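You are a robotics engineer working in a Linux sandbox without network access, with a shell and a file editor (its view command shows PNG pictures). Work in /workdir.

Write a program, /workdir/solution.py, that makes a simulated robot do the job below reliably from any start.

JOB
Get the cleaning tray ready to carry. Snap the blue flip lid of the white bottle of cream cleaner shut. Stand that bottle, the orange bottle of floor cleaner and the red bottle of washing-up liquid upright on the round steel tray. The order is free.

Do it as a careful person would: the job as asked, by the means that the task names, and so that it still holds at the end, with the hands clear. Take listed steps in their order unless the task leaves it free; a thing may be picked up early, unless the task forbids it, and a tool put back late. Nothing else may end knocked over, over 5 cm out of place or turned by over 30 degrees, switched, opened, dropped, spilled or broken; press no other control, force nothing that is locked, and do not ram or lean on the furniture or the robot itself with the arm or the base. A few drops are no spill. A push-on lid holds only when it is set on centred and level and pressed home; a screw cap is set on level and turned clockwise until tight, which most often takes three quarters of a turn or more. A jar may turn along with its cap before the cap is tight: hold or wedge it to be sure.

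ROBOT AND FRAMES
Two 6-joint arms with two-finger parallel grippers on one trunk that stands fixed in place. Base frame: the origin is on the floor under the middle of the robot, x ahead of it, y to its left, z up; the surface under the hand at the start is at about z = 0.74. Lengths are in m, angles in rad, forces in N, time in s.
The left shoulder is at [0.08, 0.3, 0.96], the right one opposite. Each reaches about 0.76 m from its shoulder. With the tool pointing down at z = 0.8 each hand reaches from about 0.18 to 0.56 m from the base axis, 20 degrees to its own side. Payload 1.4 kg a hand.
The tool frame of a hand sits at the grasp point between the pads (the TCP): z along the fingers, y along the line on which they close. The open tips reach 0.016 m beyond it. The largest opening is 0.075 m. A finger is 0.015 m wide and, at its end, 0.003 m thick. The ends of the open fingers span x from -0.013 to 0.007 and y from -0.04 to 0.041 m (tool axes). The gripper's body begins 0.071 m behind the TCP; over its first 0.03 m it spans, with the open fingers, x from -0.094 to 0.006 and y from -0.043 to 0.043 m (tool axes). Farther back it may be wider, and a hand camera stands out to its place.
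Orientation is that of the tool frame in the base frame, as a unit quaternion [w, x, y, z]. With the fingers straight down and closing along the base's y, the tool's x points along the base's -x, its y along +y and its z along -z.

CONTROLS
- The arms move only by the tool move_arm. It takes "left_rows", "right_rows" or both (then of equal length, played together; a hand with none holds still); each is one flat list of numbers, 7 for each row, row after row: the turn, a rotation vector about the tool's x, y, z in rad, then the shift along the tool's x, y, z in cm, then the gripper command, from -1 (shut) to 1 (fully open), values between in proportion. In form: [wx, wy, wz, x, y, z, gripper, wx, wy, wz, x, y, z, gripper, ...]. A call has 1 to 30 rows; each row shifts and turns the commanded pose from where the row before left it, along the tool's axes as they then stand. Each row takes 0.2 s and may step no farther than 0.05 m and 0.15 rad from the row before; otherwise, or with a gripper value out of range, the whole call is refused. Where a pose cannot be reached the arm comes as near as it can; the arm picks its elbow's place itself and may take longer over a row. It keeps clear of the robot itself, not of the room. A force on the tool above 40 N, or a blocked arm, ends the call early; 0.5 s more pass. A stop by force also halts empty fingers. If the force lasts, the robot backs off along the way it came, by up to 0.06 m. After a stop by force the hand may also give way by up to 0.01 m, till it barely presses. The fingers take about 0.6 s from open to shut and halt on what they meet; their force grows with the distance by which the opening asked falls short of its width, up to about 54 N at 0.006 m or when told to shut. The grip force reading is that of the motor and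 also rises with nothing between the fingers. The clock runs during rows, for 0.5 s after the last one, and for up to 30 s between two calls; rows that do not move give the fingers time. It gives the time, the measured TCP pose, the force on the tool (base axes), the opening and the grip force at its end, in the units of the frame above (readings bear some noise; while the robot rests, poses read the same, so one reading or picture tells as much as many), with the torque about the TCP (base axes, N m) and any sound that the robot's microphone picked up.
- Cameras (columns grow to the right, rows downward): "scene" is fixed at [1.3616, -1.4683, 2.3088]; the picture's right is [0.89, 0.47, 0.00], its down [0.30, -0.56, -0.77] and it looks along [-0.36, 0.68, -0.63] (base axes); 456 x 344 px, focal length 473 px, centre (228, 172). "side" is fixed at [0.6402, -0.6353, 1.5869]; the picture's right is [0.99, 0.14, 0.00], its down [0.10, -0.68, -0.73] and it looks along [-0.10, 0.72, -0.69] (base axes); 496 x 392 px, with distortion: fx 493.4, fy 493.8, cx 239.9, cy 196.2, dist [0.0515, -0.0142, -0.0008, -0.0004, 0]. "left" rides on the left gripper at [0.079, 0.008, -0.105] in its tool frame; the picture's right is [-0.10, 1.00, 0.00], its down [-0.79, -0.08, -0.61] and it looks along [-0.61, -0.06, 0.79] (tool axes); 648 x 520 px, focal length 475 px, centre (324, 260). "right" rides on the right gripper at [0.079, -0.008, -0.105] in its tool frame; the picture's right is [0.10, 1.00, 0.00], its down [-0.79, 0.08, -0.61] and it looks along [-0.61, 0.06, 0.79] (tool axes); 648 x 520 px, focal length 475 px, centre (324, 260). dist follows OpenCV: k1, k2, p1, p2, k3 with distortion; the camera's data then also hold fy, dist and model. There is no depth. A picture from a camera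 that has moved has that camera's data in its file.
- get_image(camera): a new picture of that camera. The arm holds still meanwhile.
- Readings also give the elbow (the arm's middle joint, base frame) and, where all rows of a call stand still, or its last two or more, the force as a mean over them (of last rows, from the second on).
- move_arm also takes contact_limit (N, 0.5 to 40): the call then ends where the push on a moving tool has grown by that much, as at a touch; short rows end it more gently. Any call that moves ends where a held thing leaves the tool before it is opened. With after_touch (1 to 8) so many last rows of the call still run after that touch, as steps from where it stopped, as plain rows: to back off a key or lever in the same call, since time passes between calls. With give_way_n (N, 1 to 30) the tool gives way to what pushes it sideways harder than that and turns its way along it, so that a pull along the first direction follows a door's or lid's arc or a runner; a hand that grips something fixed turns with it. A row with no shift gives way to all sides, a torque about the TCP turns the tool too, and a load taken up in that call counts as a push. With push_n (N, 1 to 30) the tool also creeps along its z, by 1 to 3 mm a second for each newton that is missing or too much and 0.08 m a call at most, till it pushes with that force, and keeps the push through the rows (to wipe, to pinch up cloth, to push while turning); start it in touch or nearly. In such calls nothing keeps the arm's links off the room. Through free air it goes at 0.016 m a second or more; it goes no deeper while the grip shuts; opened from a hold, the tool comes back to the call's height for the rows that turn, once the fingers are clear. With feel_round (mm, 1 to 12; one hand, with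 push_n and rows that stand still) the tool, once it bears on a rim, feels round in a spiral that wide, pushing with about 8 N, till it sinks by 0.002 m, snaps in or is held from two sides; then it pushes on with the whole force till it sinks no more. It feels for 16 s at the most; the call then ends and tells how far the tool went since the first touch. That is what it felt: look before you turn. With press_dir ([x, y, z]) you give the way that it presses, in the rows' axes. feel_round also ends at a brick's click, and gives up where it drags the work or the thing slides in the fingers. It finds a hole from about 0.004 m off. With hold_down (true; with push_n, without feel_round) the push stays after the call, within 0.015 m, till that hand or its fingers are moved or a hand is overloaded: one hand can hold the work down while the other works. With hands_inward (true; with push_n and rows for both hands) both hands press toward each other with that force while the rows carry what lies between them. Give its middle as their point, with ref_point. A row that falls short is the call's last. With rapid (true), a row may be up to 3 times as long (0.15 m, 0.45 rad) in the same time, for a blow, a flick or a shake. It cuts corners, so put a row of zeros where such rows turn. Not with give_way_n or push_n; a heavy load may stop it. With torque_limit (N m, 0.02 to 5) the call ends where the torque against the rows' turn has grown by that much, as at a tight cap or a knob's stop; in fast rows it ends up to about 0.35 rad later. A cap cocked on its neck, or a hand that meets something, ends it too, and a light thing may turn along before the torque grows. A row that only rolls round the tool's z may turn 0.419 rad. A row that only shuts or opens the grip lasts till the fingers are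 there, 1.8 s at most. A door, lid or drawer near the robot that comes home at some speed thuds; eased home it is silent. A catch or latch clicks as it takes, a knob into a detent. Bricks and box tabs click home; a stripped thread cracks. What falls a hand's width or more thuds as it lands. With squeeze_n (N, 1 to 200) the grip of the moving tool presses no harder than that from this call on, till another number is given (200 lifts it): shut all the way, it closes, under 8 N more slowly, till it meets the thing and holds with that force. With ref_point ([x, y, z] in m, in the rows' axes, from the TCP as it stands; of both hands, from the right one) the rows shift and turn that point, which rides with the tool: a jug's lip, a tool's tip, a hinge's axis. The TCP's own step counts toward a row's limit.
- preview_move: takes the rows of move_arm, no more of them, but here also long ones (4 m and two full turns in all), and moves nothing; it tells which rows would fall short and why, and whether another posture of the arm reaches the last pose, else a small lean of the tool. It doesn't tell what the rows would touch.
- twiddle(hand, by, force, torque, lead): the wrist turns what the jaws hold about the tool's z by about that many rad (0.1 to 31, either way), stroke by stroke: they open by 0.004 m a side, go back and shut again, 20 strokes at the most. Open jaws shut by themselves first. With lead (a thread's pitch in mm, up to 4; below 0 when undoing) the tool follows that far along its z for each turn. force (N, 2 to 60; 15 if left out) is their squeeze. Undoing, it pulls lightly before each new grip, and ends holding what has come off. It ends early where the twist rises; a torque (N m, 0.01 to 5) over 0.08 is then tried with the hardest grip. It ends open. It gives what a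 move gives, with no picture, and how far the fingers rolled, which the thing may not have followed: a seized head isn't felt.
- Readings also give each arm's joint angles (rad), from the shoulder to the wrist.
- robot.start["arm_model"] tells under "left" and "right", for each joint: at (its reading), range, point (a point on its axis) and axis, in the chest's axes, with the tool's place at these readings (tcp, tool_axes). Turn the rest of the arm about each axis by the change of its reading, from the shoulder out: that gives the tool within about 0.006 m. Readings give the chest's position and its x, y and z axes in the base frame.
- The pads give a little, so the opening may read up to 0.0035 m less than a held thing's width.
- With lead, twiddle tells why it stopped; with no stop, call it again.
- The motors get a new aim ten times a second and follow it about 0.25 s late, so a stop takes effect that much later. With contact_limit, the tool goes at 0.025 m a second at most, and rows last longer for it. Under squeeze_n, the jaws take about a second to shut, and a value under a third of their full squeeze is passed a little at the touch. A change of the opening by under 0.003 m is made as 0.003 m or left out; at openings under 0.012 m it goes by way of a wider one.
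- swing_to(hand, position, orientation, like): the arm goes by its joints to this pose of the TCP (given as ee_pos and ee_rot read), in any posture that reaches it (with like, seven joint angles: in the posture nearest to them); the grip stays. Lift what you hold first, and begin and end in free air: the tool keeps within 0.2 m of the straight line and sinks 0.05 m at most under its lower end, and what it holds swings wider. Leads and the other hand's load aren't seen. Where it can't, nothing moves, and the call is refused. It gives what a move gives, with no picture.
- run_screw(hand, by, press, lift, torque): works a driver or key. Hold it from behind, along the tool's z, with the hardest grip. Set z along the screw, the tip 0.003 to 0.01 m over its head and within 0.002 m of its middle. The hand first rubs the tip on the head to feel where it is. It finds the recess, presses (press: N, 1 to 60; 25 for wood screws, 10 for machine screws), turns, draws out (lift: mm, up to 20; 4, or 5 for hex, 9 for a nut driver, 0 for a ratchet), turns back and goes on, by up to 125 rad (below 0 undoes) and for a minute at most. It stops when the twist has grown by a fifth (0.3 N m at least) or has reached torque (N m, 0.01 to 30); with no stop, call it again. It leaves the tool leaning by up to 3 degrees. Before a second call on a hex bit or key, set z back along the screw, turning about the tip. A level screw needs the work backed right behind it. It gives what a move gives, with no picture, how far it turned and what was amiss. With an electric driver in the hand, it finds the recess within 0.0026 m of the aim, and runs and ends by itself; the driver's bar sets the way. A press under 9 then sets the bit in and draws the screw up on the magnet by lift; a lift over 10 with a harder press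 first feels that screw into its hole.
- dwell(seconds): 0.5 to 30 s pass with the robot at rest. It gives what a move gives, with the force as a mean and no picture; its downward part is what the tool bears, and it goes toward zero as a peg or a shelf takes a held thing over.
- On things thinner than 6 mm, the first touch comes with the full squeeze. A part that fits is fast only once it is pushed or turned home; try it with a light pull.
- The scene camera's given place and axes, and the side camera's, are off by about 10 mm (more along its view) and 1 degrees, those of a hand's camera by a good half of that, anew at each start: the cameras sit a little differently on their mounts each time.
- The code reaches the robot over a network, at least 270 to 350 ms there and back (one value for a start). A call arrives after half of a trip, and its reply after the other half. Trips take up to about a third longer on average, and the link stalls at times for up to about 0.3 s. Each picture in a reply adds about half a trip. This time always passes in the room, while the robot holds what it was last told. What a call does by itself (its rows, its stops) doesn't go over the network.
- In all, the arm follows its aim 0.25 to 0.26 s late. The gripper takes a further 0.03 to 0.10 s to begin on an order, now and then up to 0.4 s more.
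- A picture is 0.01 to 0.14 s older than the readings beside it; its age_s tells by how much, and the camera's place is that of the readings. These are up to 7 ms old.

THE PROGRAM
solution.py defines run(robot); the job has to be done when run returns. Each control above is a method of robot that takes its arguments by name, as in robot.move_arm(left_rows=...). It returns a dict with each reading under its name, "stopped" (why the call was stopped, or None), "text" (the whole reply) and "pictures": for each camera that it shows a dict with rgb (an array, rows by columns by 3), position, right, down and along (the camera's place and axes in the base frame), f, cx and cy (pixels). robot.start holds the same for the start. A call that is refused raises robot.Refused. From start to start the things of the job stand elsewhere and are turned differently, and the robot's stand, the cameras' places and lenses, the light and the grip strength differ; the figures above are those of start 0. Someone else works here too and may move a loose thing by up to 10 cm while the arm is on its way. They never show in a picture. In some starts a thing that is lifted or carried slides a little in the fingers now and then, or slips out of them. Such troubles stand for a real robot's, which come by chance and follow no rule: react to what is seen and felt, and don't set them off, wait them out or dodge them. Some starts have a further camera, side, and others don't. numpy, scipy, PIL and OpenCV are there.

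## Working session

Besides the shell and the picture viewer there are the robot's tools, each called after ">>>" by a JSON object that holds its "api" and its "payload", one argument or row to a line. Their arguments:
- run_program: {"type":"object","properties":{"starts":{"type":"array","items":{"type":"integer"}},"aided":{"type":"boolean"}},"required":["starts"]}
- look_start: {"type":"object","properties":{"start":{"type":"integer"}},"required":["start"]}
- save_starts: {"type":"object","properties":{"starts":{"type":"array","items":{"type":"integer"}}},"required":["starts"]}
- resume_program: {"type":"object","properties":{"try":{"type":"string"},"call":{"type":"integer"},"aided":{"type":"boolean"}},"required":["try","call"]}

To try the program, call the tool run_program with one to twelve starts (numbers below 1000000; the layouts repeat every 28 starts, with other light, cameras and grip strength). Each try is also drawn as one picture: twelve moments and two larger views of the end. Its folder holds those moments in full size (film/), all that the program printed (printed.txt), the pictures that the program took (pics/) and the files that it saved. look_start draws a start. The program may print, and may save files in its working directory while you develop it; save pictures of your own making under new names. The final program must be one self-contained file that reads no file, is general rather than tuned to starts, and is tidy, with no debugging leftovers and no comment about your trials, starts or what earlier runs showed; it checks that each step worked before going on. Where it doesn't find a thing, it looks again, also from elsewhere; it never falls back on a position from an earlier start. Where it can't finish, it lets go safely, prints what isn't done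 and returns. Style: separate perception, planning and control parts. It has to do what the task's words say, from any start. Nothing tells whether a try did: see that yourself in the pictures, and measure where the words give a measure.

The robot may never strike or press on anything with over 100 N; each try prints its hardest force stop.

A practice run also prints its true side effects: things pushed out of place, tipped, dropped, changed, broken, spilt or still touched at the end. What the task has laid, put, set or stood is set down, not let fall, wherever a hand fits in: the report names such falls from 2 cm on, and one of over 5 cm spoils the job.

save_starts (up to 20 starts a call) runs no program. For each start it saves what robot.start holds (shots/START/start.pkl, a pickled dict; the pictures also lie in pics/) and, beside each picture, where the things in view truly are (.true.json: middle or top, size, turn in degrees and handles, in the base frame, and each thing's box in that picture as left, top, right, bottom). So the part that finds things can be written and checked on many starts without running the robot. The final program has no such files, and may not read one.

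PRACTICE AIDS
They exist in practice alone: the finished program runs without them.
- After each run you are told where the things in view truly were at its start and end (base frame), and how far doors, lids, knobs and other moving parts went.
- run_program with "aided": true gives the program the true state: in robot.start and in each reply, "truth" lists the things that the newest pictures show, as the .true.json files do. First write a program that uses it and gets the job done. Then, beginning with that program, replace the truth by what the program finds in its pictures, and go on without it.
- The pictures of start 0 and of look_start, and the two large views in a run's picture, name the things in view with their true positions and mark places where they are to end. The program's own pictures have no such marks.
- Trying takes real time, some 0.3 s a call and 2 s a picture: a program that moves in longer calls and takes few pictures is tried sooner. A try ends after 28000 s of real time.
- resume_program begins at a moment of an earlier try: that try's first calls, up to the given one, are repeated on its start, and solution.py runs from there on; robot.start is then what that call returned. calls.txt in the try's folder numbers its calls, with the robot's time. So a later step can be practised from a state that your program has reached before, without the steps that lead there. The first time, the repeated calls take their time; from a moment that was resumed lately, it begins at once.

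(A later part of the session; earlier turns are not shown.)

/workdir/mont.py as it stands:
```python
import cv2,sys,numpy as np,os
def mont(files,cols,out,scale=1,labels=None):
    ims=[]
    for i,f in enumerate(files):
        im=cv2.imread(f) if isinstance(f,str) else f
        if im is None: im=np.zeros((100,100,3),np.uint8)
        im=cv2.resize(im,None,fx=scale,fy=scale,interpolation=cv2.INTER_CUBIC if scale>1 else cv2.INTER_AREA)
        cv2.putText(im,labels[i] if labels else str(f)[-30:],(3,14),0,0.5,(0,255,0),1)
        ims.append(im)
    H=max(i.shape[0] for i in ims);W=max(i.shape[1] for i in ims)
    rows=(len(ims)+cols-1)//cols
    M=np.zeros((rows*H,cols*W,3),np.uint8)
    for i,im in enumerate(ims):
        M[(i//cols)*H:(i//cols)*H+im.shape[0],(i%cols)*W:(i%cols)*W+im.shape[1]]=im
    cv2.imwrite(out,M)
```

View /workdir/v/sc0.png

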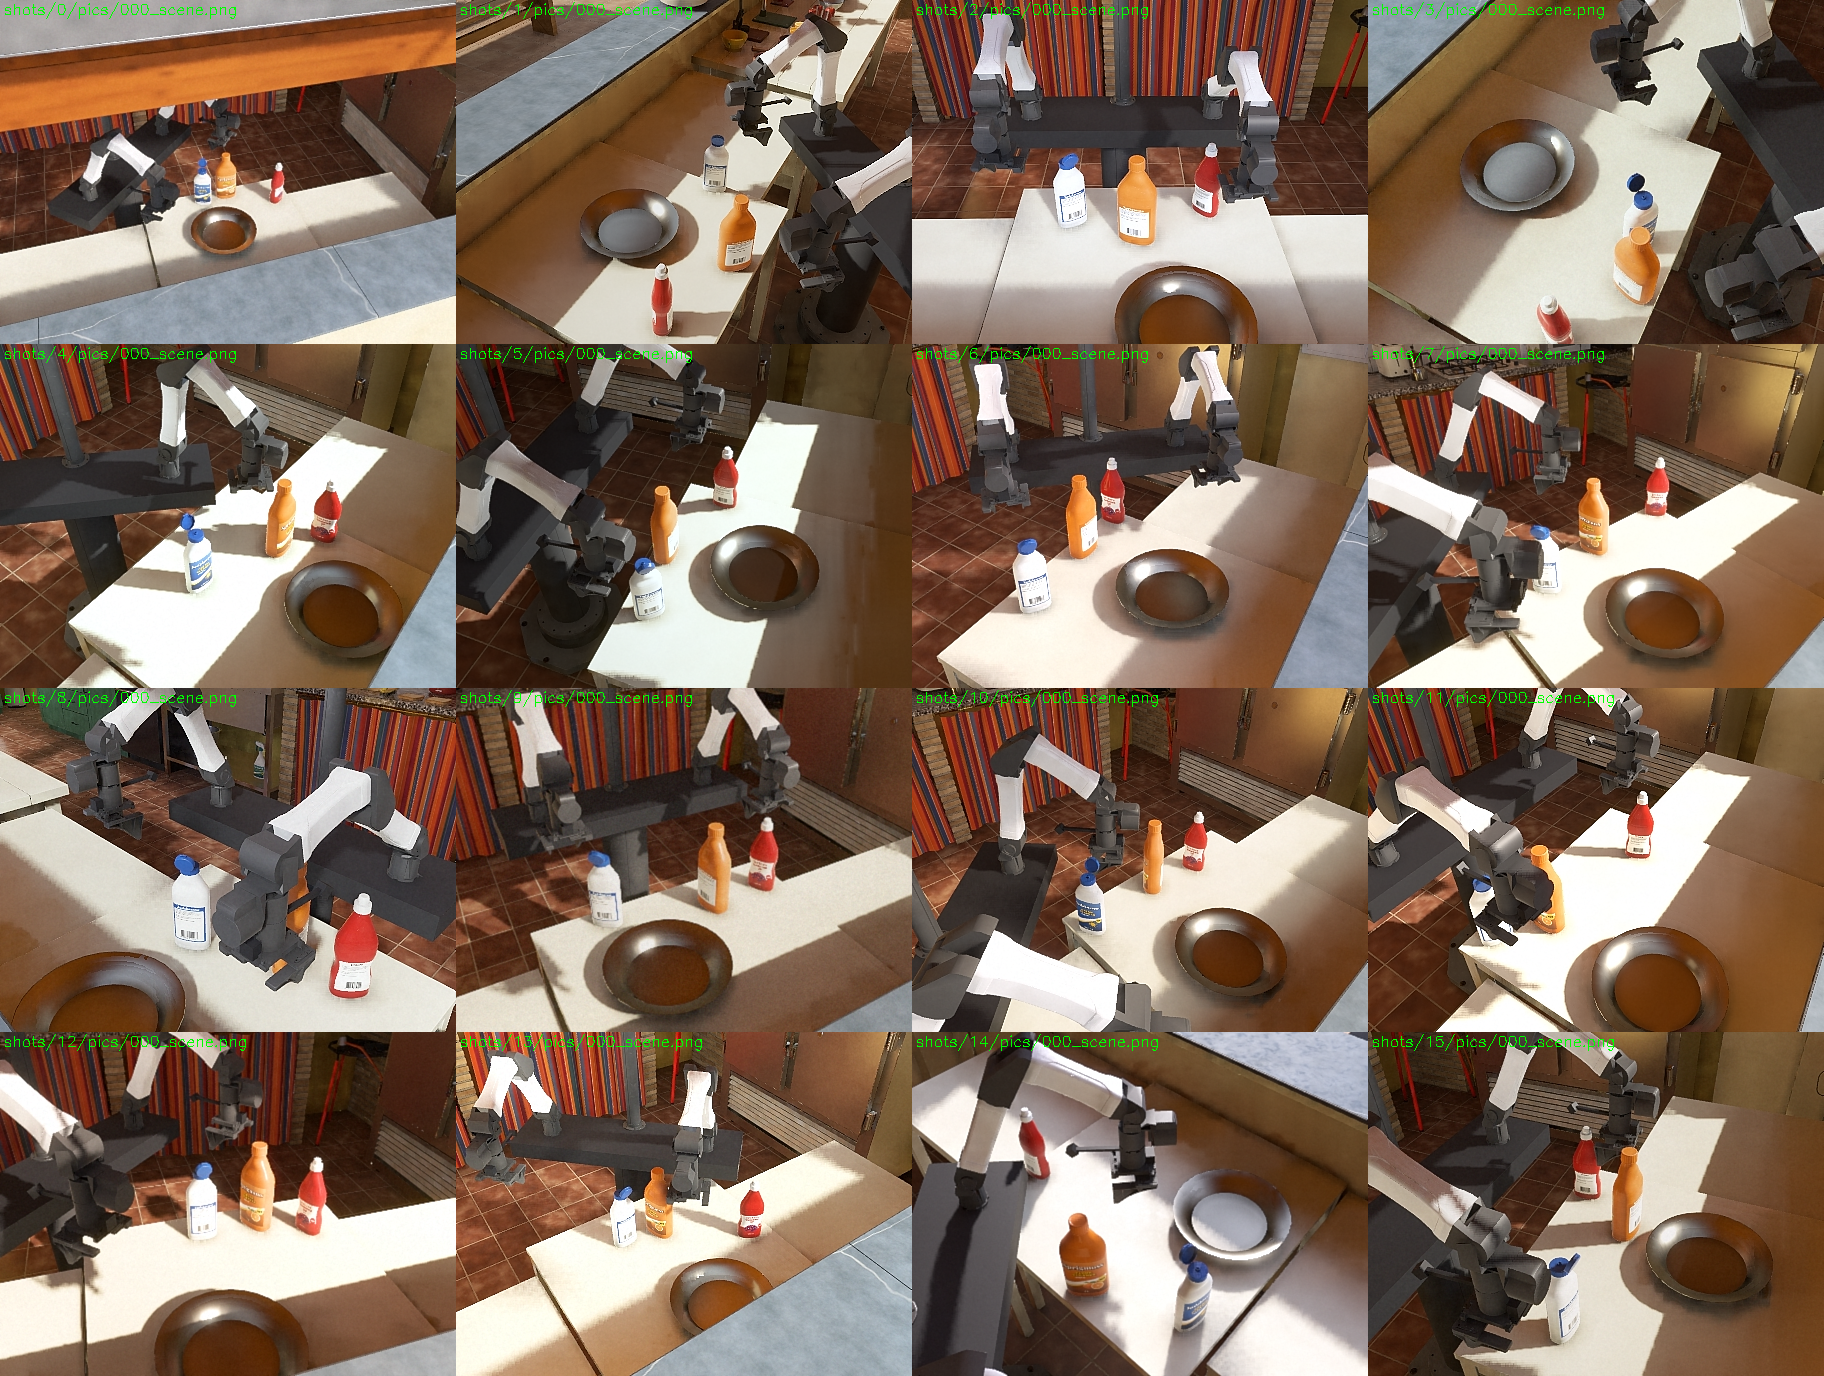

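View /workdir/v/sd0.png

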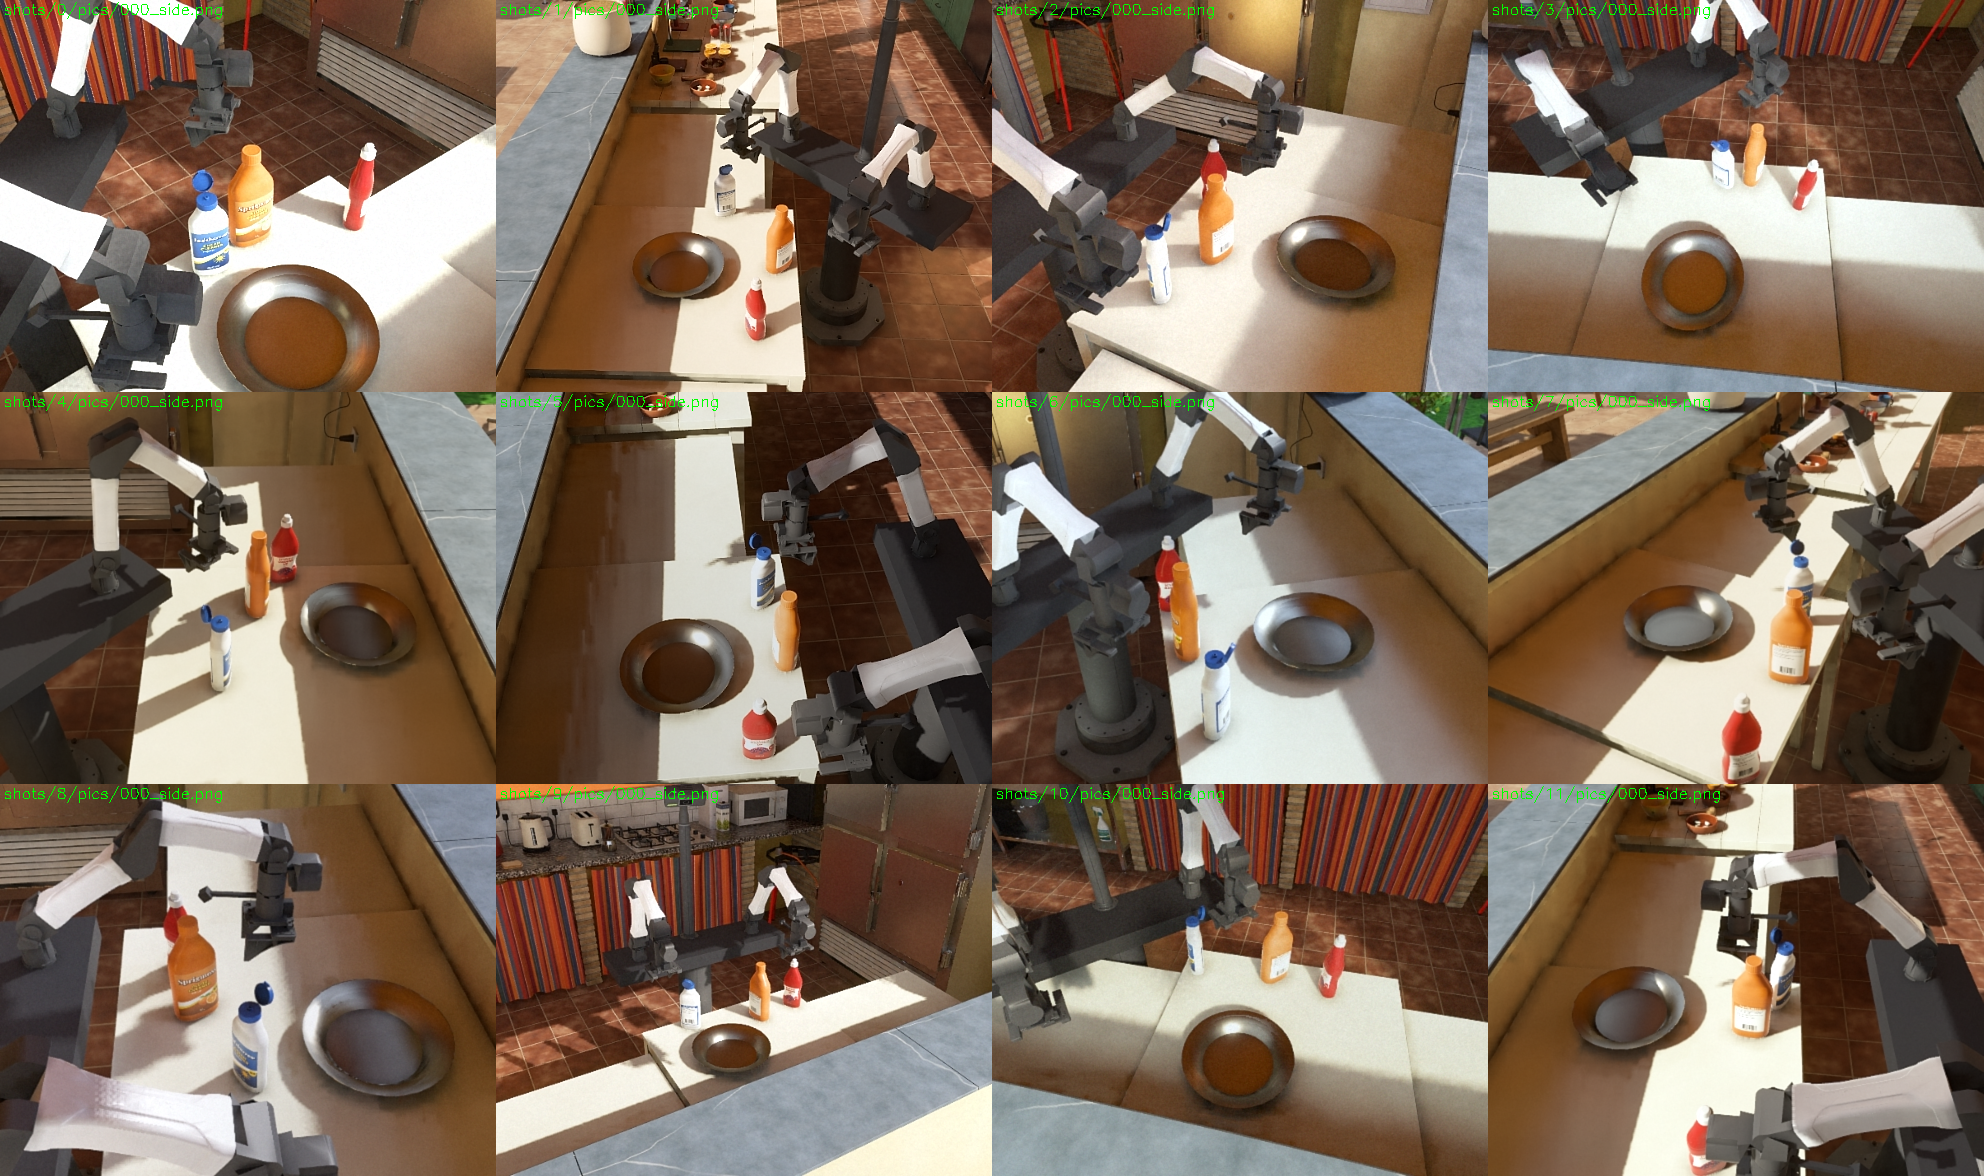

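```bash
cd /workdir; mkdir -p dev; cat > dev/kin.py <<'E'
import numpy as np, time, pickle, json
from scipy.spatial.transform import Rotation as Rot
UP=np.array([0,0,1.])
def quat_to_R(q): return Rot.from_quat([q[1],q[2],q[3],q[0]]).as_matrix()
def R_to_quat(R):
    x,y,z,w=Rot.from_matrix(R).as_quat(); return [float(w),float(x),float(y),float(z)]
def rv(v): return Rot.from_rotvec(v).as_matrix()
def tool_R(az,pitch,roll=0.):
    """fingers point along azimuth az, pitch below level"""
    z=np.array([np.cos(az)*np.cos(pitch),np.sin(az)*np.cos(pitch),-np.sin(pitch)])
    y=np.array([-np.sin(az),np.cos(az),0.])
    return np.stack([np.cross(y,z),y,z],1)@rv([0,0,roll])
def poe(model,q):
    R=np.eye(3);t=np.zeros(3);pts=[];axs=[]
    for i in range(7):
        a=np.array(model['axis'][i],float);p=np.array(model['point'][i])
        pts.append(R@p+t);axs.append(R@a)
        if not a.any(): continue
        a/=np.linalg.norm(a)
        Ri=rv(a*(q[i]-model['at'][i])); t=R@(p-Ri@p)+t; R=R@Ri
    return R@np.array(model['tcp'])+t+[0,0,.96], R@np.array(model['tool_axes']).T, np.array(pts)+[0,0,.96], np.array(axs)
E
python3 - <<'E'
import sys; sys.path.insert(0,'dev')
from kin import *
np.set_printoptions(precision=4,suppress=True)
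for s in (0,4,8):
  d=pickle.load(open(f'shots/{s}/start.pkl','rb'))
  for h in ('left','right'):
    m=d['arm_model'][h]
    p,R,pts,axs=poe(m,d[h+'_joint angles']); print(h,p,d[h+'_ee_pos'],np.abs(R-quat_to_R(d[h+'_ee_rot'])).max())
    p,R,pts,axs=poe(m,[0,0,0,np.pi/2,0,np.pi/2,0])
    if s==0: print(p,R,pts,axs,sep='\n')
    else: print(p)
E
```

```text
left [0.3939 0.2994 0.8909] [0.3944, 0.2994, 0.891] 0.0023849474452299086
[0.5653 0.3    1.24  ]
[[ 0.      0.      1.    ]
 [-0.0001  1.     -0.    ]
 [-1.     -0.0001  0.    ]]
[[0.06   0.3    0.9191]
 [0.08   0.2999 0.96  ]
 [0.08   0.2999 0.96  ]
 [0.08   0.3    1.224 ]
 [0.325  0.3    1.284 ]
 [0.399  0.3    1.3235]
 [0.4343 0.3    1.284 ]]
[[ 0.  0. -1.]
 [-0.  1.  0.]
 [ 0.  0.  0.]
 [-0.  1. -0.]
 [-0.  1. -0.]
 [ 0. -0.  1.]
 [-1.  0. -0.]]
right [ 0.398  -0.2996  0.8843] [0.3978, -0.2995, 0.8842] 0.0015901722115263636
[ 0.5653 -0.3     1.2401]
[[-0.     -0.0001  1.    ]
 [ 0.      1.      0.0001]
 [-1.      0.0001 -0.    ]]
[[ 0.06   -0.3     0.9191]
 [ 0.08   -0.3     0.96  ]
 [ 0.08   -0.3     0.96  ]
 [ 0.08   -0.3     1.224 ]
 [ 0.3249 -0.3     1.284 ]
 [ 0.399  -0.3001  1.3236]
 [ 0.4342 -0.3     1.2841]]
[[ 0.      0.      1.    ]
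 [-0.      1.      0.    ]
 [ 0.      0.      0.    ]
 [-0.      1.      0.    ]
 [-0.      1.      0.    ]
 [ 0.      0.     -1.    ]
 [ 1.      0.0001 -0.    ]]
left [0.1612 0.5402 0.8665] [0.1611, 0.5402, 0.8662] 0.0022567295139941856
[0.5652 0.2999 1.24  ]
right [ 0.3968 -0.3004  0.8844] [0.3972, -0.3003, 0.8845] 0.0015259024504255241
[ 0.5653 -0.3     1.24  ]
left [0.4967 0.2973 0.8601] [0.497, 0.2973, 0.8603] 0.002368088862873622
[0.5653 0.3    1.2399]
right [ 0.3976 -0.2989  0.8843] [0.3976, -0.2987, 0.8842] 0.00037868102938165885
[ 0.5653 -0.3     1.2401]
```

```bash
cd /workdir; cat >> dev/kin.py <<'E'
SIDE={'left':1,'right':-1}
L1=0.264;L2=np.hypot(.245,.06);A2=np.arctan2(.06,.245);L3=.074;LZ=.1663;LX=.044
LIM=np.array([[-2.58,2.58],[-1.53589,2.05949],[0.03491,3.05433],[-1.53589,1.53589],[0.03491,3.10669],[-2.05949,2.05949]])
def ik(hand,p,R):
    """canonical joint angles and slack; None if out of reach"""
    base=np.array([.06,.3*SIDE[hand],.96])
    W=p-LZ*R[:,2]-LX*R[:,0]
    d=W-base; az=np.arctan2(d[1],d[0]); e=np.array([np.cos(az),np.sin(az),0]); n=np.array([-e[1],e[0],0])
    z=R[:,2]; el=np.arctan2(z[2],z@e); u=e*np.cos(el)+UP*np.sin(el)
    J4=W-L3*u; r=(J4-base)@e-.02; h=J4[2]-.96; D=np.hypot(r,h)
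    if D>L1+L2 or D<abs(L1-L2)+1e-3: return None
    bend=np.arccos(np.clip((D*D-L1*L1-L2*L2)/(2*L1*L2),-1,1))
    a1=np.arctan2(h,r)+np.arctan2(L2*np.sin(bend),L1+L2*np.cos(bend))
    a2=a1-bend
    q2=np.pi/2-a1; q3=np.pi/2+(np.pi/2-A2-bend)*1
    q4=(a2-A2)-el
    yaw=np.arcsin(np.clip(z@n,-1,1))
    x0=np.cross(n,u); y0=np.cross(z,x0)
    roll=np.arctan2(R[:,0]@y0,R[:,0]@x0)
    s=-SIDE[hand]
    q4=(q4+np.pi)%(2*np.pi)-np.pi
    return np.array([s*az,q2,q3,q4,np.pi/2-s*yaw,s*roll]),L1+L2-D
def q7(q): return [q[0],q[1],0.,q[2],q[3],q[4],q[5]]
E
python3 - <<'E'
import sys; sys.path.insert(0,'dev')
from kin import *
np.set_printoptions(precision=4,suppress=True)
d=pickle.load(open(f'shots/0/start.pkl','rb'))
rng=np.random.default_rng(0)
for h in ('left','right'):
  for i in range(4):
    q=np.array([0,.5,1.6,0,1.57,0])+rng.uniform(-.7,.7,6)
    p,R,pts,axs=poe(d['arm_model'][h],q7(q)); print(h,q,ik(h,p,R))
E
```

```text
left [ 0.1917  0.1777  0.9574 -0.6769  2.0086  0.5779] (array([ 0.1916,  0.178 ,  2.1844, -0.677 ,  2.0085,  0.578 ]), np.float64(0.032806655756076386))
left [ 0.1493  0.8213  1.6611  0.6091  2.0122 -0.6962] (array([ 0.1491,  0.8213,  1.4805,  0.609 ,  2.0121, -0.6963]), np.float64(0.12481539395284036))
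left [ 0.5004 -0.153   1.9215 -0.4541  2.0785  0.058 ] (array([ 0.5001, -0.1531,  1.2198, -0.4543,  2.0782,  0.0581]), np.float64(0.17187207541599203))
left [-0.2804  0.3918  0.9396 -0.526   1.8089  0.2061] (array([-0.2805,  0.392 ,  2.2021, -0.5261,  1.8087,  0.2062]), np.float64(0.031223070795501018))
right [0.1615 0.3371 2.2961 0.6732 1.8298 0.2106] (array([0.1617, 0.3372, 0.8457, 0.6733, 1.8297, 0.2108]), np.float64(0.24933805507398976))
right [ 0.2638  0.3445  1.0891  0.3101  1.6055 -0.2657] (array([ 0.2639,  0.3444,  2.0526,  0.3104,  1.6055, -0.2656]), np.float64(0.04577047984551863))
right [-0.0198  1.0453  2.2077 -0.1991  1.6701 -0.2494] (array([-0.0197,  1.0452,  0.9342, -0.1987,  1.6701, -0.2493]), np.float64(0.23007083658883232))
right [0.132  0.2731 1.4483 0.5464 1.188  0.1725] (array([0.132 , 0.273 , 1.6935, 0.5467, 1.1879, 0.1724]), np.float64(0.09127196897022649))
```

```bash
cd /workdir; sed -i 's/q3=np.pi\/2+(np.pi\/2-A2-bend)\*1/q3=A2+bend/' dev/kin.py
cat > dev/ctl.py <<'E'
np.set_printoptions(precision=4,suppress=True,linewidth=200)
LOG=[]
class Arm:
    def __init__(s,robot,hand):
        s.robot=robot;s.hand=hand;s.grip=1.;s.read(robot.start);s.cp=s.p.copy();s.cR=s.R.copy()
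    def read(s,r):
        h=s.hand;s.r=r
        s.p=np.array(r[h+'_ee_pos']);s.R=quat_to_R(r[h+'_ee_rot']);s.F=np.array(r[h+'_ft_force']);s.gap=r[h+'_finger_gap'];s.q=np.array(r[h+'_joint angles'])
    def rows(s,wps,step=.03,astep=.12):
        out=[];p,R=s.cp,s.cR
        for p1,R1 in wps:
            w=Rot.from_matrix(R.T@R1).as_rotvec();n=max(1,int(np.ceil(max(np.linalg.norm(p1-p)/step,np.linalg.norm(w)/astep))))
            dp=(p1-p)/n
            for i in range(n):
                out.append([*(w/n),*(R.T@dp*100),s.grip]);R=R@rv(w/n)
            p,R=np.array(p1),R1
        return out,p,R
    def go(s,p,R=None,step=.03,astep=.12,tag='',still=0,**kw):
        R=s.cR if R is None else R
        rows,p,R=s.rows([(np.array(p,float),R)],step,astep)
        rows+=[[0]*6+[s.grip]]*still
        for i in range(0,len(rows),30):
            r=s.robot.move_arm(**{s.hand+'_rows':[float(v) for x in rows[i:i+30] for v in x]},**kw)
        s.cp,s.cR=p,R;s.read(r);s.show(tag);return r
    def swing(s,p,R,tag=''):
        k=ik(s.hand,np.array(p),R)
        r=s.robot.swing_to(hand=s.hand,position=[float(v) for v in p],orientation=R_to_quat(R),like=[float(v) for v in q7(k[0])])
        s.cp,s.cR=np.array(p,float),R;s.read(r);s.show(tag);return r
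    def setgrip(s,g,n=4,**kw):
        s.grip=g;return s.go(s.cp,still=n,tag='grip',**kw)
    def show(s,tag):
        r=s.r
        print(f"{tag} t={r['time_s']} {s.hand} cmd",s.cp,'dp mm',((s.p-s.cp)*1000).round(1),'drot deg',np.degrees(Rot.from_matrix(s.R@s.cR.T).as_rotvec()).round(1),'F',s.F,'gap',s.gap,r[s.hand+'_gripper_force'],'stop',r['stopped'],list(r.get('pictures',{})))
def snap(robot,cam,tag=''):
    r=robot.get_image(camera=cam);LOG.append((tag,cam,r));return r
def dump():
    pickle.dump(LOG,open('log.pkl','wb'))
def truth(r,name):
    t=r['truth']
    if isinstance(t,dict): t=t['things']
    return [x for x in t if x['name']==name][0]
E
cat > dev/p1.py <<'E'
def run(robot):
    print([k for k in robot.start]); print(robot.start.get('truth'))
    L=Arm(robot,'left');Rr=Arm(robot,'right')
    r=L.go(L.cp,still=3,tag='still');print(r['text']);print([k for k in r])
    L.go(L.cp,still=3,tag='still')
    for A in (L,Rr):
        A.go(A.cp+[0,0,.08],tag='up')
        A.go(A.cp,still=3,tag='still')
        A.go(A.cp+[0,0,.15],tool_R(0,1.1),tag='up')
    for A in (L,Rr):
        s=SIDE[A.hand]
        for p,az,pi in [((.3,.3*s,1.12),-.6*s,1.1),((.25,.2*s,1.15),-.3*s,1.2),((.45,.35*s,1.15),-.8*s,1.0),((.5,.15*s,1.15),-.3*s,.9),((.3,.3*s,1.12),-.6*s,1.1)]:
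            print(ik(A.hand,np.array(p),tool_R(az,pi)))
            A.go(p,tool_R(az,pi),tag='view');r=snap(robot,A.hand,'view')
    print(r['text']);print(r['truth'])
    r=Rr.swing((.7,-.3,1.1),tool_R(0,0),'swing');print(r['text'])
    Rr.go(Rr.cp,still=3,tag='still')
    Rr.go((.80,-.3,1.0),tag='far');Rr.go((.82,-.3,1.0),tag='far');r=Rr.go((.83,-.3,.98),tag='far');print(r['text'])
    r=Rr.go((.86,-.3,.98),tag='far');print(r['text'])
    r=Rr.go((.76,-.3,.98),tag='back');print(r['text'])
    snap(robot,'side');snap(robot,'scene')
    dump()
E
cat dev/kin.py dev/ctl.py dev/p1.py > solution.py
```

```text
(no output)
```

>>> {"api": "run_program", "payload": {
  "starts": [0],
  "aided": true
}}

```text
start 0: the program ran to its end; ended at 50 s after 37 calls; force stops 0; side effects: none; picture: runs/003_start0/film.png
truly, at the start (base frame, m): cream cleaner flip lid middle [0.463, 0.045, 0.964], turned to 110.0 degrees (shut 0.0, open 150.0); cream cleaner middle [0.476, 0.018, 0.843], turned 25.0 degrees; round tray middle [0.67, -0.132, 0.763], turned -62.0 degrees; cleaner bottle middle [0.547, 0.12, 0.864], turned 38.0 degrees; washing-up liquid middle [0.784, 0.207, 0.852], turned 82.0 degrees; lid middle [0.547, 0.12, 0.979], turned 38.0 degrees
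truly, at the end (base frame, m): cream cleaner flip lid middle [0.463, 0.045, 0.964], turned to 110.0 degrees (shut 0.0, open 150.0); cream cleaner middle [0.476, 0.018, 0.843], turned 25.0 degrees; round tray middle [0.67, -0.132, 0.763], turned -62.0 degrees; cleaner bottle middle [0.547, 0.12, 0.864], turned 38.0 degrees; washing-up liquid middle [0.784, 0.207, 0.852], turned 82.0 degrees; lid middle [0.547, 0.12, 0.979], turned 38.0 degrees
truly, parts that move: cream cleaner flip lid turns from 0 (shut) to 150 (open) degrees: 110 at the start, 110 to 110 on the way, 110 at the end
-0.0351, 0.3401, 1.1932]
right_ee_pos: [0.8297, -0.3011, 0.9861]
right_ee_rot: [0.711, -0.002, 0.704, 0.001]
right_ft_force: [-15.9, 0.5, 2.3]
right_ft_torque: [-0.08, -0.09, -0.06]
right_finger_gap: 0.075
right_gripper_force: 0.1
right_joint angles: [-0.002, 1.335, 0.0, 0.45, -0.225, 1.566, -0.002]
right_elbow: [0.3371, -0.301, 1.021]
right joints allow a turn about the tool's z of: [1.92, -1.92]
chest position: [0.0001, -0.0001, 0.9601]
chest axes: [[1.0, 0.0, 0.0], [0.0, 1.0, 0.0], [0.0, 0.0, 1.0]]
far t=47.0 right cmd [ 0.86 -0.3   0.98] dp mm [-27.5  -0.8   7.8] drot deg [-0.1 -0.8  0.1] F [-3.1 -0.2  0.6] gap 0.075 0.0 stop None []
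time_s: 47.0
left_ee_pos: [0.2117, 0.2381, 1.0977]
left_ee_rot: [0.207, 0.231, 0.95, -0.037]
left_ft_force: [-0.1, -0.7, 0.3]
left_ft_torque: [-0.02, -0.05, 0.0]
left_finger_gap: 0.075
left_gripper_force: 0.1
left_joint angles: [0.4, -0.487, 0.0, 1.702, 1.504, 1.564, -0.075]
left_elbow: [-0.0351, 0.3401, 1.1932]
right_ee_pos: [0.8325, -0.3008, 0.9878]
right_ee_rot: [0.712, -0.001, 0.702, 0.0]
right_ft_force: [-3.1, -0.2, 0.6]
right_ft_torque: [-0.04, -0.06, -0.03]
right_finger_gap: 0.075
right_gripper_force: 0.0
right_joint angles: [-0.002, 1.41, 0.0, 0.297, -0.152, 1.566, -0.002]
right_elbow: [0.341, -0.3001, 1.0022]
right hand out of reach, approached as far as the arm can: row 1 (row 1: the arm is stretched; short by 0.013 m and 0.0 rad)
right joints allow a turn about the tool's z of: [1.92, -1.92]
chest position: [0.0001, -0.0001, 0.9601]
chest axes: [[1.0, 0.0, 0.0], [0.0, 1.0, 0.0], [0.0, 0.0, 1.0]]
back t=48.8 right cmd [ 0.76 -0.3   0.98] dp mm [-27.8   0.3 -11.4] drot deg [-0.1  1.   0.2] F [10.6  0.  -2.2] gap 0.075 0.0 stop None []
time_s: 48.8
left_ee_pos: [0.2117, 0.2381, 1.0977]
left_ee_rot: [0.207, 0.231, 0.95, -0.037]
left_ft_force: [1.0, -1.0, 1.7]
left_ft_torque: [0.01, -0.06, 0.02]
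left_finger_gap: 0.075
left_gripper_force: 0.1
left_joint angles: [0.401, -0.487, 0.0, 1.702, 1.504, 1.564, -0.075]
left_elbow: [-0.0351, 0.3401, 1.1932]
right_ee_pos: [0.7322, -0.2997, 0.9686]
right_ee_rot: [0.701, -0.002, 0.713, 0.001]
right_ft_force: [10.6, 0.0, -2.2]
right_ft_torque: [-0.04, 0.13, 0.02]
right_finger_gap: 0.075
right_gripper_force: 0.0
right_joint angles: [0.0, 0.819, 0.0, 1.503, -0.733, 1.566, -0.002]
right_elbow: [0.273, -0.3002, 1.1399]
right joints allow a turn about the tool's z of: [1.92, -1.92]
chest position: [0.0001, -0.0001, 0.9601]
chest axes: [[1.0, 0.0, 0.0], [0.0, 1.0, 0.0], [0.0, 0.0, 1.0]]
```

```bash
cd /workdir; ls runs/003_start0 runs/003_start0/pics | head -40; grep -E "cmd|^\(|^None|^\[" runs/003_start0/printed.txt | cut -c1-220; grep -E "reach|allow|swing|arm " runs/003_start0/printed.txt | cut -c1-200 | head
```

```text
runs/003_start0:
calls.txt
film
film.png
log.pkl
pics
printed.txt
solution.py

runs/003_start0/pics:
000_left.json
000_left.png
000_right.json
000_right.png
000_scene.json
000_scene.png
000_side.json
000_side.png
012_left.json
012_left.png
015_left.json
015_left.png
017_left.json
017_left.png
019_left.json
019_left.png
022_left.json
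022_left.png
025_right.json
025_right.png
027_right.json
027_right.png
029_right.json
029_right.png
032_right.json
032_right.png
034_right.json
034_right.png
044_side.json
044_side.png
['stopped', 'text', 'time_s', 'left_ee_pos', 'left_ee_rot', 'left_ft_force', 'left_ft_torque', 'left_finger_gap', 'left_gripper_force', 'left_joint angles', 'left_elbow', 'right_ee_pos', 'right_ee_rot', 'right_ft_force',
[{'name': 'cream cleaner flip lid', 'centre': [0.463, 0.045, 0.964], 'handles': [[0.461, 0.049, 0.986]], 'moves': 'turns', 'axis': [-0.91, -0.42, 0.0], 'pivot': [0.467, 0.036, 0.947], 'now': 110.0, 'shut_open': [0.0, 150
still t=1.6 left cmd [0.3944 0.2994 0.891 ] dp mm [ 0.  -0.2  0. ] drot deg [0. 0. 0.] F [ 0.4 -0.4 -0.4] gap 0.075 0.1 stop None []
['stopped', 'text', 'time_s', 'left_ee_pos', 'left_ee_rot', 'left_ft_force', 'left_mean force', 'left_ft_torque', 'left_finger_gap', 'left_gripper_force', 'left_joint angles', 'left_elbow', 'right_ee_pos', 'right_ee_rot'
still t=3.3 left cmd [0.3944 0.2994 0.891 ] dp mm [ 0.  -0.1  0. ] drot deg [0. 0. 0.] F [-0.4 -0.8 -0.5] gap 0.075 0.0 stop None []
up t=4.7 left cmd [0.3944 0.2994 0.971 ] dp mm [-0.4  0.2 -6.1] drot deg [0. 1. 0.] F [-2.9 -0.9 -3.4] gap 0.075 0.2 stop None []
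still t=6.4 left cmd [0.3944 0.2994 0.971 ] dp mm [-0.3 -0.1 -5.9] drot deg [0.  0.9 0. ] F [ 0.   0.5 -1.6] gap 0.075 0.0 stop None []
up t=8.6 left cmd [0.3944 0.2994 1.121 ] dp mm [ 1.4 -0.5 -5.5] drot deg [0.  0.6 0. ] F [-3.  -0.7 -5.7] gap 0.075 0.1 stop None []
up t=10.1 right cmd [ 0.3978 -0.2995  0.9642] dp mm [-0.2  1.7 -5.4] drot deg [-0.1  1.   0.1] F [ 4.5  0.1 -0.9] gap 0.075 0.0 stop None []
still t=11.8 right cmd [ 0.3978 -0.2995  0.9642] dp mm [ 0.   1.7 -5.4] drot deg [-0.1  0.9  0.1] F [ 1.5 -0.5 -1.5] gap 0.075 0.2 stop None []
up t=13.7 right cmd [ 0.3978 -0.2995  1.1142] dp mm [ 0.7  0.7 -5.8] drot deg [-0.1  0.6  0.2] F [-3.2  1.  -6.1] gap 0.075 0.0 stop None []
(array([-0.097 , -0.1803,  1.4153,  1.5345,  1.2753, -0.641 ]), np.float64(0.08652954417374753))
view t=15.6 left cmd [0.3  0.3  1.12] dp mm [ 5.4 -0.7  1.5] drot deg [ 0.6 -0.6  0.2] F [ 2.1 -0.4  4.1] gap 0.075 0.0 stop None []
(array([ 0.5025, -0.1441,  1.2218,  1.7001,  1.6437,  0.1891]), np.float64(0.06090756945270859))
view t=17.2 left cmd [0.25 0.2  1.15] dp mm [ 46.   81.2 -25.4] drot deg [ -2.2  -4.7 -14.5] F [0.9 1.8 2.3] gap 0.075 0.1 stop None []
None
view t=19.3 left cmd [0.45 0.35 1.15] dp mm [-100.9  -41.7  -25.9] drot deg [2.7 2.7 7.4] F [-3.  -0.3 -2.7] gap 0.075 0.2 stop None []
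None
view t=22.2 left cmd [0.5  0.15 1.15] dp mm [-75.6 -35.9 -35.3] drot deg [2.3 2.1 6.6] F [-4.6  4.4 -5.9] gap 0.075 0.1 stop None []
(array([-0.097 , -0.1803,  1.4153,  1.5345,  1.2753, -0.641 ]), np.float64(0.08652954417374753))
view t=25.6 left cmd [0.3  0.3  1.12] dp mm [-87.9 -62.2 -21.5] drot deg [2.7 1.5 7.2] F [ 0.6 -0.6  3.2] gap 0.075 0.1 stop None []
(array([-0.097 , -0.1803,  1.4153,  1.5345,  1.2753, -0.641 ]), np.float64(0.08652954417374753))
view t=28.1 right cmd [ 0.3  -0.3   1.12] dp mm [3.2 0.9 0.4] drot deg [-0.5 -0.6 -0.1] F [-2.1 -0.3 -2. ] gap 0.075 0.1 stop None []
(array([ 0.5025, -0.1441,  1.2218,  1.7001,  1.6437,  0.1891]), np.float64(0.06090756945270859))
view t=29.9 right cmd [ 0.25 -0.2   1.15] dp mm [ 44.7 -81.9 -25.9] drot deg [ 2.4 -4.8 14.4] F [ 3.6 -1.5  2.5] gap 0.075 0.1 stop None []
None
view t=31.9 right cmd [ 0.45 -0.35  1.15] dp mm [-91.9  39.1 -26.4] drot deg [-2.6  2.1 -6. ] F [-2.3  1.8 -1.1] gap 0.075 0.1 stop None []
None
view t=34.7 right cmd [ 0.5  -0.15  1.15] dp mm [-69.3  32.9 -31.7] drot deg [-1.8  1.9 -5.7] F [-5.  -3.5 -6.1] gap 0.075 0.0 stop None []
(array([-0.097 , -0.1803,  1.4153,  1.5345,  1.2753, -0.641 ]), np.float64(0.08652954417374753))
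view t=38.0 right cmd [ 0.3  -0.3   1.12] dp mm [-81.9  54.2 -19.1] drot deg [-2.2  1.2 -6.2] F [1.5 2.4 3.8] gap 0.075 0.1 stop None []
[{'name': 'cream cleaner flip lid', 'centre': [0.463, 0.045, 0.964], 'handles': [[0.461, 0.049, 0.986]], 'moves': 'turns', 'axis': [-0.91, -0.42, 0.0], 'pivot': [0.467, 0.036, 0.947], 'now': 110.0, 'shut_open': [0.0, 150
swing t=40.3 right cmd [ 0.7 -0.3  1.1] dp mm [-2.4  0.1  0.1] drot deg [-0.1  0.3  0.4] F [-4.4  0.7  1.1] gap 0.075 0.1 stop None []
still t=41.9 right cmd [ 0.7 -0.3  1.1] dp mm [-2.4  0.1  0.3] drot deg [-0.1  0.3  0.2] F [-5.1  0.3  0. ] gap 0.075 0.0 stop None []
far t=43.8 right cmd [ 0.8 -0.3  1. ] dp mm [-2.6 -0.2  8.9] drot deg [-0.2 -0.6  0.2] F [-17.3   0.1   0.2] gap 0.075 0.1 stop None []
far t=44.9 right cmd [ 0.82 -0.3   1.  ] dp mm [-2.8 -0.4  7.8] drot deg [-0.1 -0.6  0.2] F [-20.2   1.2  -0.1] gap 0.075 0.1 stop None []
far t=45.9 right cmd [ 0.83 -0.3   0.98] dp mm [-0.3 -1.1  6.1] drot deg [-0.1 -0.6  0.2] F [-15.9   0.5   2.3] gap 0.075 0.1 stop None []
far t=47.0 right cmd [ 0.86 -0.3   0.98] dp mm [-27.5  -0.8   7.8] drot deg [-0.1 -0.8  0.1] F [-3.1 -0.2  0.6] gap 0.075 0.0 stop None []
back t=48.8 right cmd [ 0.76 -0.3   0.98] dp mm [-27.8   0.3 -11.4] drot deg [-0.1  1.   0.2] F [10.6  0.  -2.2] gap 0.075 0.0 stop None []
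left joints allow a turn about the tool's z of: [2.094, -2.094]
['stopped', 'text', 'time_s', 'left_ee_pos', 'left_ee_rot', 'left_ft_force', 'left_mean force', 'left_ft_torque', 'left_finger_gap', 'left_gripper_force', 'left_joint angles', 'left_elbow', 'right_ee_
swing t=40.3 right cmd [ 0.7 -0.3  1.1] dp mm [-2.4  0.1  0.1] drot deg [-0.1  0.3  0.4] F [-4.4  0.7  1.1] gap 0.075 0.1 stop None []
right joints allow a turn about the tool's z of: [1.92, -1.92]
right hand out of reach, approached as far as the arm can: row 1 (row 1: the arm is stretched; short by 0.013 m and 0.0 rad)
right joints allow a turn about the tool's z of: [1.92, -1.92]
right joints allow a turn about the tool's z of: [1.92, -1.92]
```

```bash
cd /workdir; python3 -c "
from mont import *
P='runs/003_start0/pics/'
mont([P+x+'.png' for x in ['012_left','015_left','019_left','025_right','029_right','044_side']],3,'v/a.png')"
```

```text
(no output)
```

View /workdir/v/a.png

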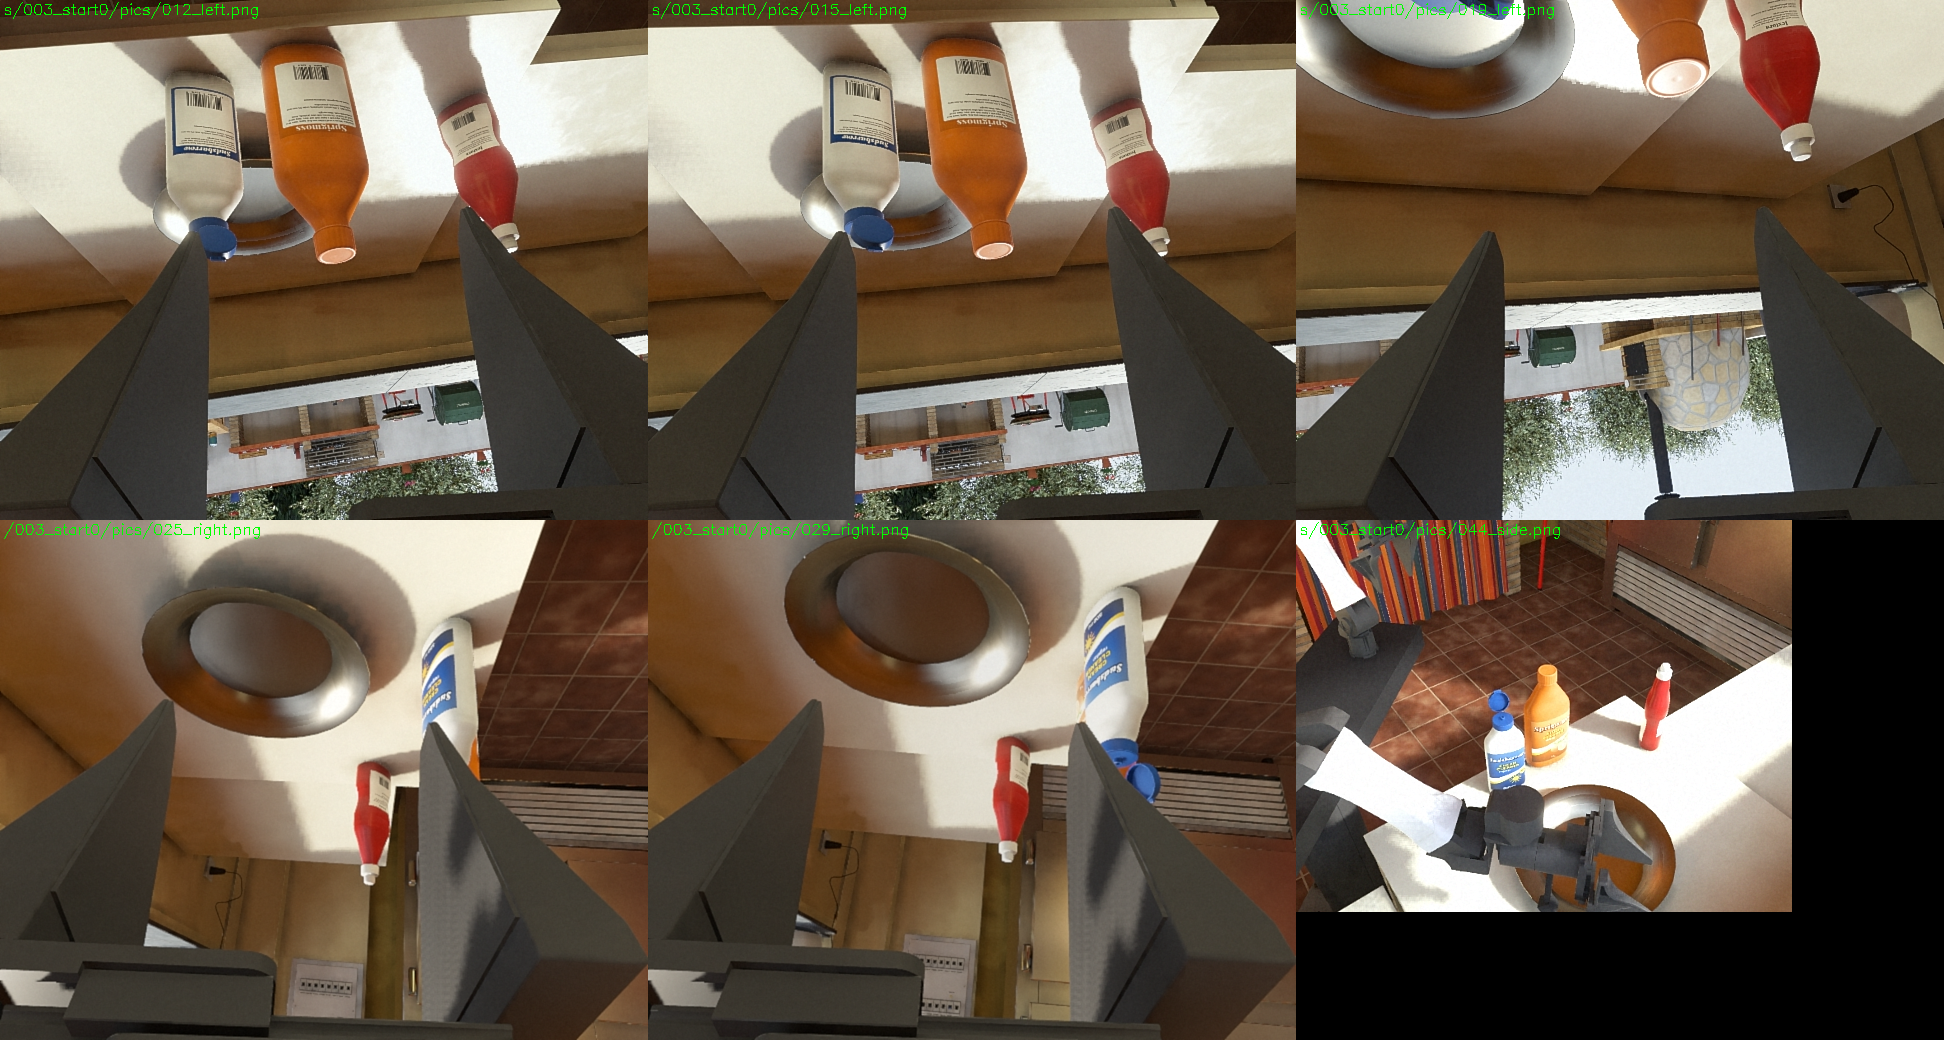

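```bash
cd /workdir; cat >> dev/kin.py <<'E'
def ok(hand,p,R,m=.03,slack=.002):
    k=ik(hand,np.array(p,float),R)
    return k is not None and k[1]>slack and (k[0]>LIM[:,0]+m).all() and (k[0]<LIM[:,1]-m).all()
E
python3 - <<'E'
import sys; sys.path.insert(0,'dev')
from kin import *
for z in (.78,.95,.98,1.05,1.15,1.25):
  s=f'z={z} '
  for pi in (-10,0,15,30,45,60,75,90):
    rs=[r for r in np.arange(.1,.8,.005) if ok('right',(.06+r,-.3,z),tool_R(0,np.radians(pi)))]
    s+=f'| {pi}: {min(rs):.2f}-{max(rs):.3f} ' if rs else f'| {pi}: none '
  print(s)
E
python3 - <<'E'
import re
s=open('/workdir/dev/ctl.py').read()
s=s.replace("""out.append([*(w/n),*(R.T@dp*100),s.grip]);R=R@rv(w/n)""","""out.append([*(w/n),*(R.T@dp*100),s.grip]);R=R@rv(w/n)
                if not ok(s.hand,p+dp*(i+1),R,0,0): print('UNREACH',p+dp*(i+1),ik(s.hand,p+dp*(i+1),R))""")
s=s.replace("""    def setgrip(""","""    def settle(s,p,R=None,n=2,tag='settle'):
        R=s.cR if R is None else R
        for i in range(n):
            if np.linalg.norm(p-s.p)<.0015: break
            s.go(s.cp+.9*(p-s.p),rv(.9*Rot.from_matrix(R@s.R.T).as_rotvec())@s.cR,tag=tag)
    def setgrip(""")
s+='''
def tell(robot,names,cam='side',tag=''):
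    r=snap(robot,cam,tag)
    for n in names:
        t=truth(r,n);print('   T',tag,n,{k:t[k] for k in t if k in('centre','yaw','tilt','now','pivot','foot_top_z')})
    return r
W_,LID,O_,R_,T_='cream cleaner','cream cleaner flip lid','cleaner bottle','washing-up liquid','round tray'
'''
open('/workdir/dev/ctl.py','w').write(s)
E
cat > dev/p2.py <<'E'
def run(robot):
    L=Arm(robot,'left');A=Arm(robot,'right')
    for X in (L,A):
        X.go(X.cp+[0,0,.08],tag='up');X.go(X.cp+[0,0,.12],tool_R(0,1.0),tag='up')
    L.swing((.33,.25,1.03),tool_R(-.9,.95));snap(robot,'left')
    w=truth(robot.start,W_);l=truth(robot.start,LID)
    c=np.array(w['centre']);pv=np.array(l['pivot']);back=pv-c;back[2]=0;back/=np.linalg.norm(back);c[2]=pv[2]
    R=tool_R(.5,.8);tip=R[:,2]*.016
    A.setgrip(-1)
    A.swing(c+back*.0+[0,0,.085]-tip,R)
    A.go(c+back*.055+[0,0,.07]-tip)
    p=c+back*.055+[0,0,.028]-tip;A.go(p);A.settle(p,R)
    tell(robot,[W_,LID]);snap(robot,'left');snap(robot,'right')
    for b,h in [(.035,.028),(.025,.028),(.015,.028),(.005,.028),(-.005,.026),(-.008,.02),(-.008,.014)]:
        A.go(A.cp+(c+back*b+[0,0,h]-tip-p),step=.005,tag=f'sweep {b} {h}');p=c+back*b+[0,0,h]-tip
        print('    tip rel',(A.p+tip-c)@back,(A.p+tip-c)[2])
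        tell(robot,[W_,LID],'left')
    for i in range(9):
        r=A.go(A.cp+[0,0,-.005],step=.005,tag='press');print([x for x in r['text'].split('\n') if 'sound' in x or 'click' in x])
        print('    tip rel',(A.p+tip-c)@back,(A.p+tip-c)[2])
        r=tell(robot,[W_,LID],'left')
        if truth(r,LID)['now']<1:break
    A.go(A.cp+[0,0,.1]);tell(robot,[W_,LID],'left')
    dump()
E
cat dev/kin.py dev/ctl.py dev/p2.py > solution.py
```

```text
z=0.78 | -10: 0.65-0.745 | 0: 0.58-0.755 | 15: 0.45-0.745 | 30: 0.30-0.715 | 45: 0.25-0.670 | 60: 0.18-0.610 | 75: 0.11-0.545 | 90: 0.10-0.485 
z=0.95 | -10: 0.54-0.775 | 0: 0.35-0.770 | 15: 0.22-0.745 | 30: 0.16-0.695 | 45: 0.10-0.635 | 60: 0.10-0.565 | 75: 0.10-0.495 | 90: 0.10-0.410 
z=0.98 | -10: 0.48-0.775 | 0: 0.33-0.770 | 15: 0.21-0.735 | 30: 0.14-0.685 | 45: 0.10-0.620 | 60: 0.10-0.550 | 75: 0.10-0.480 | 90: 0.10-0.375 
z=1.05 | -10: 0.25-0.770 | 0: 0.23-0.755 | 15: 0.16-0.715 | 30: 0.13-0.655 | 45: 0.10-0.580 | 60: 0.10-0.500 | 75: 0.14-0.400 | 90: none 
z=1.15 | -10: 0.19-0.740 | 0: 0.17-0.715 | 15: 0.15-0.660 | 30: 0.13-0.580 | 45: 0.12-0.490 | 60: 0.24-0.350 | 75: none | 90: none 
z=1.25 | -10: 0.18-0.685 | 0: 0.17-0.650 | 15: 0.15-0.570 | 30: 0.14-0.455 | 45: none | 60: none | 75: none | 90: none 
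```

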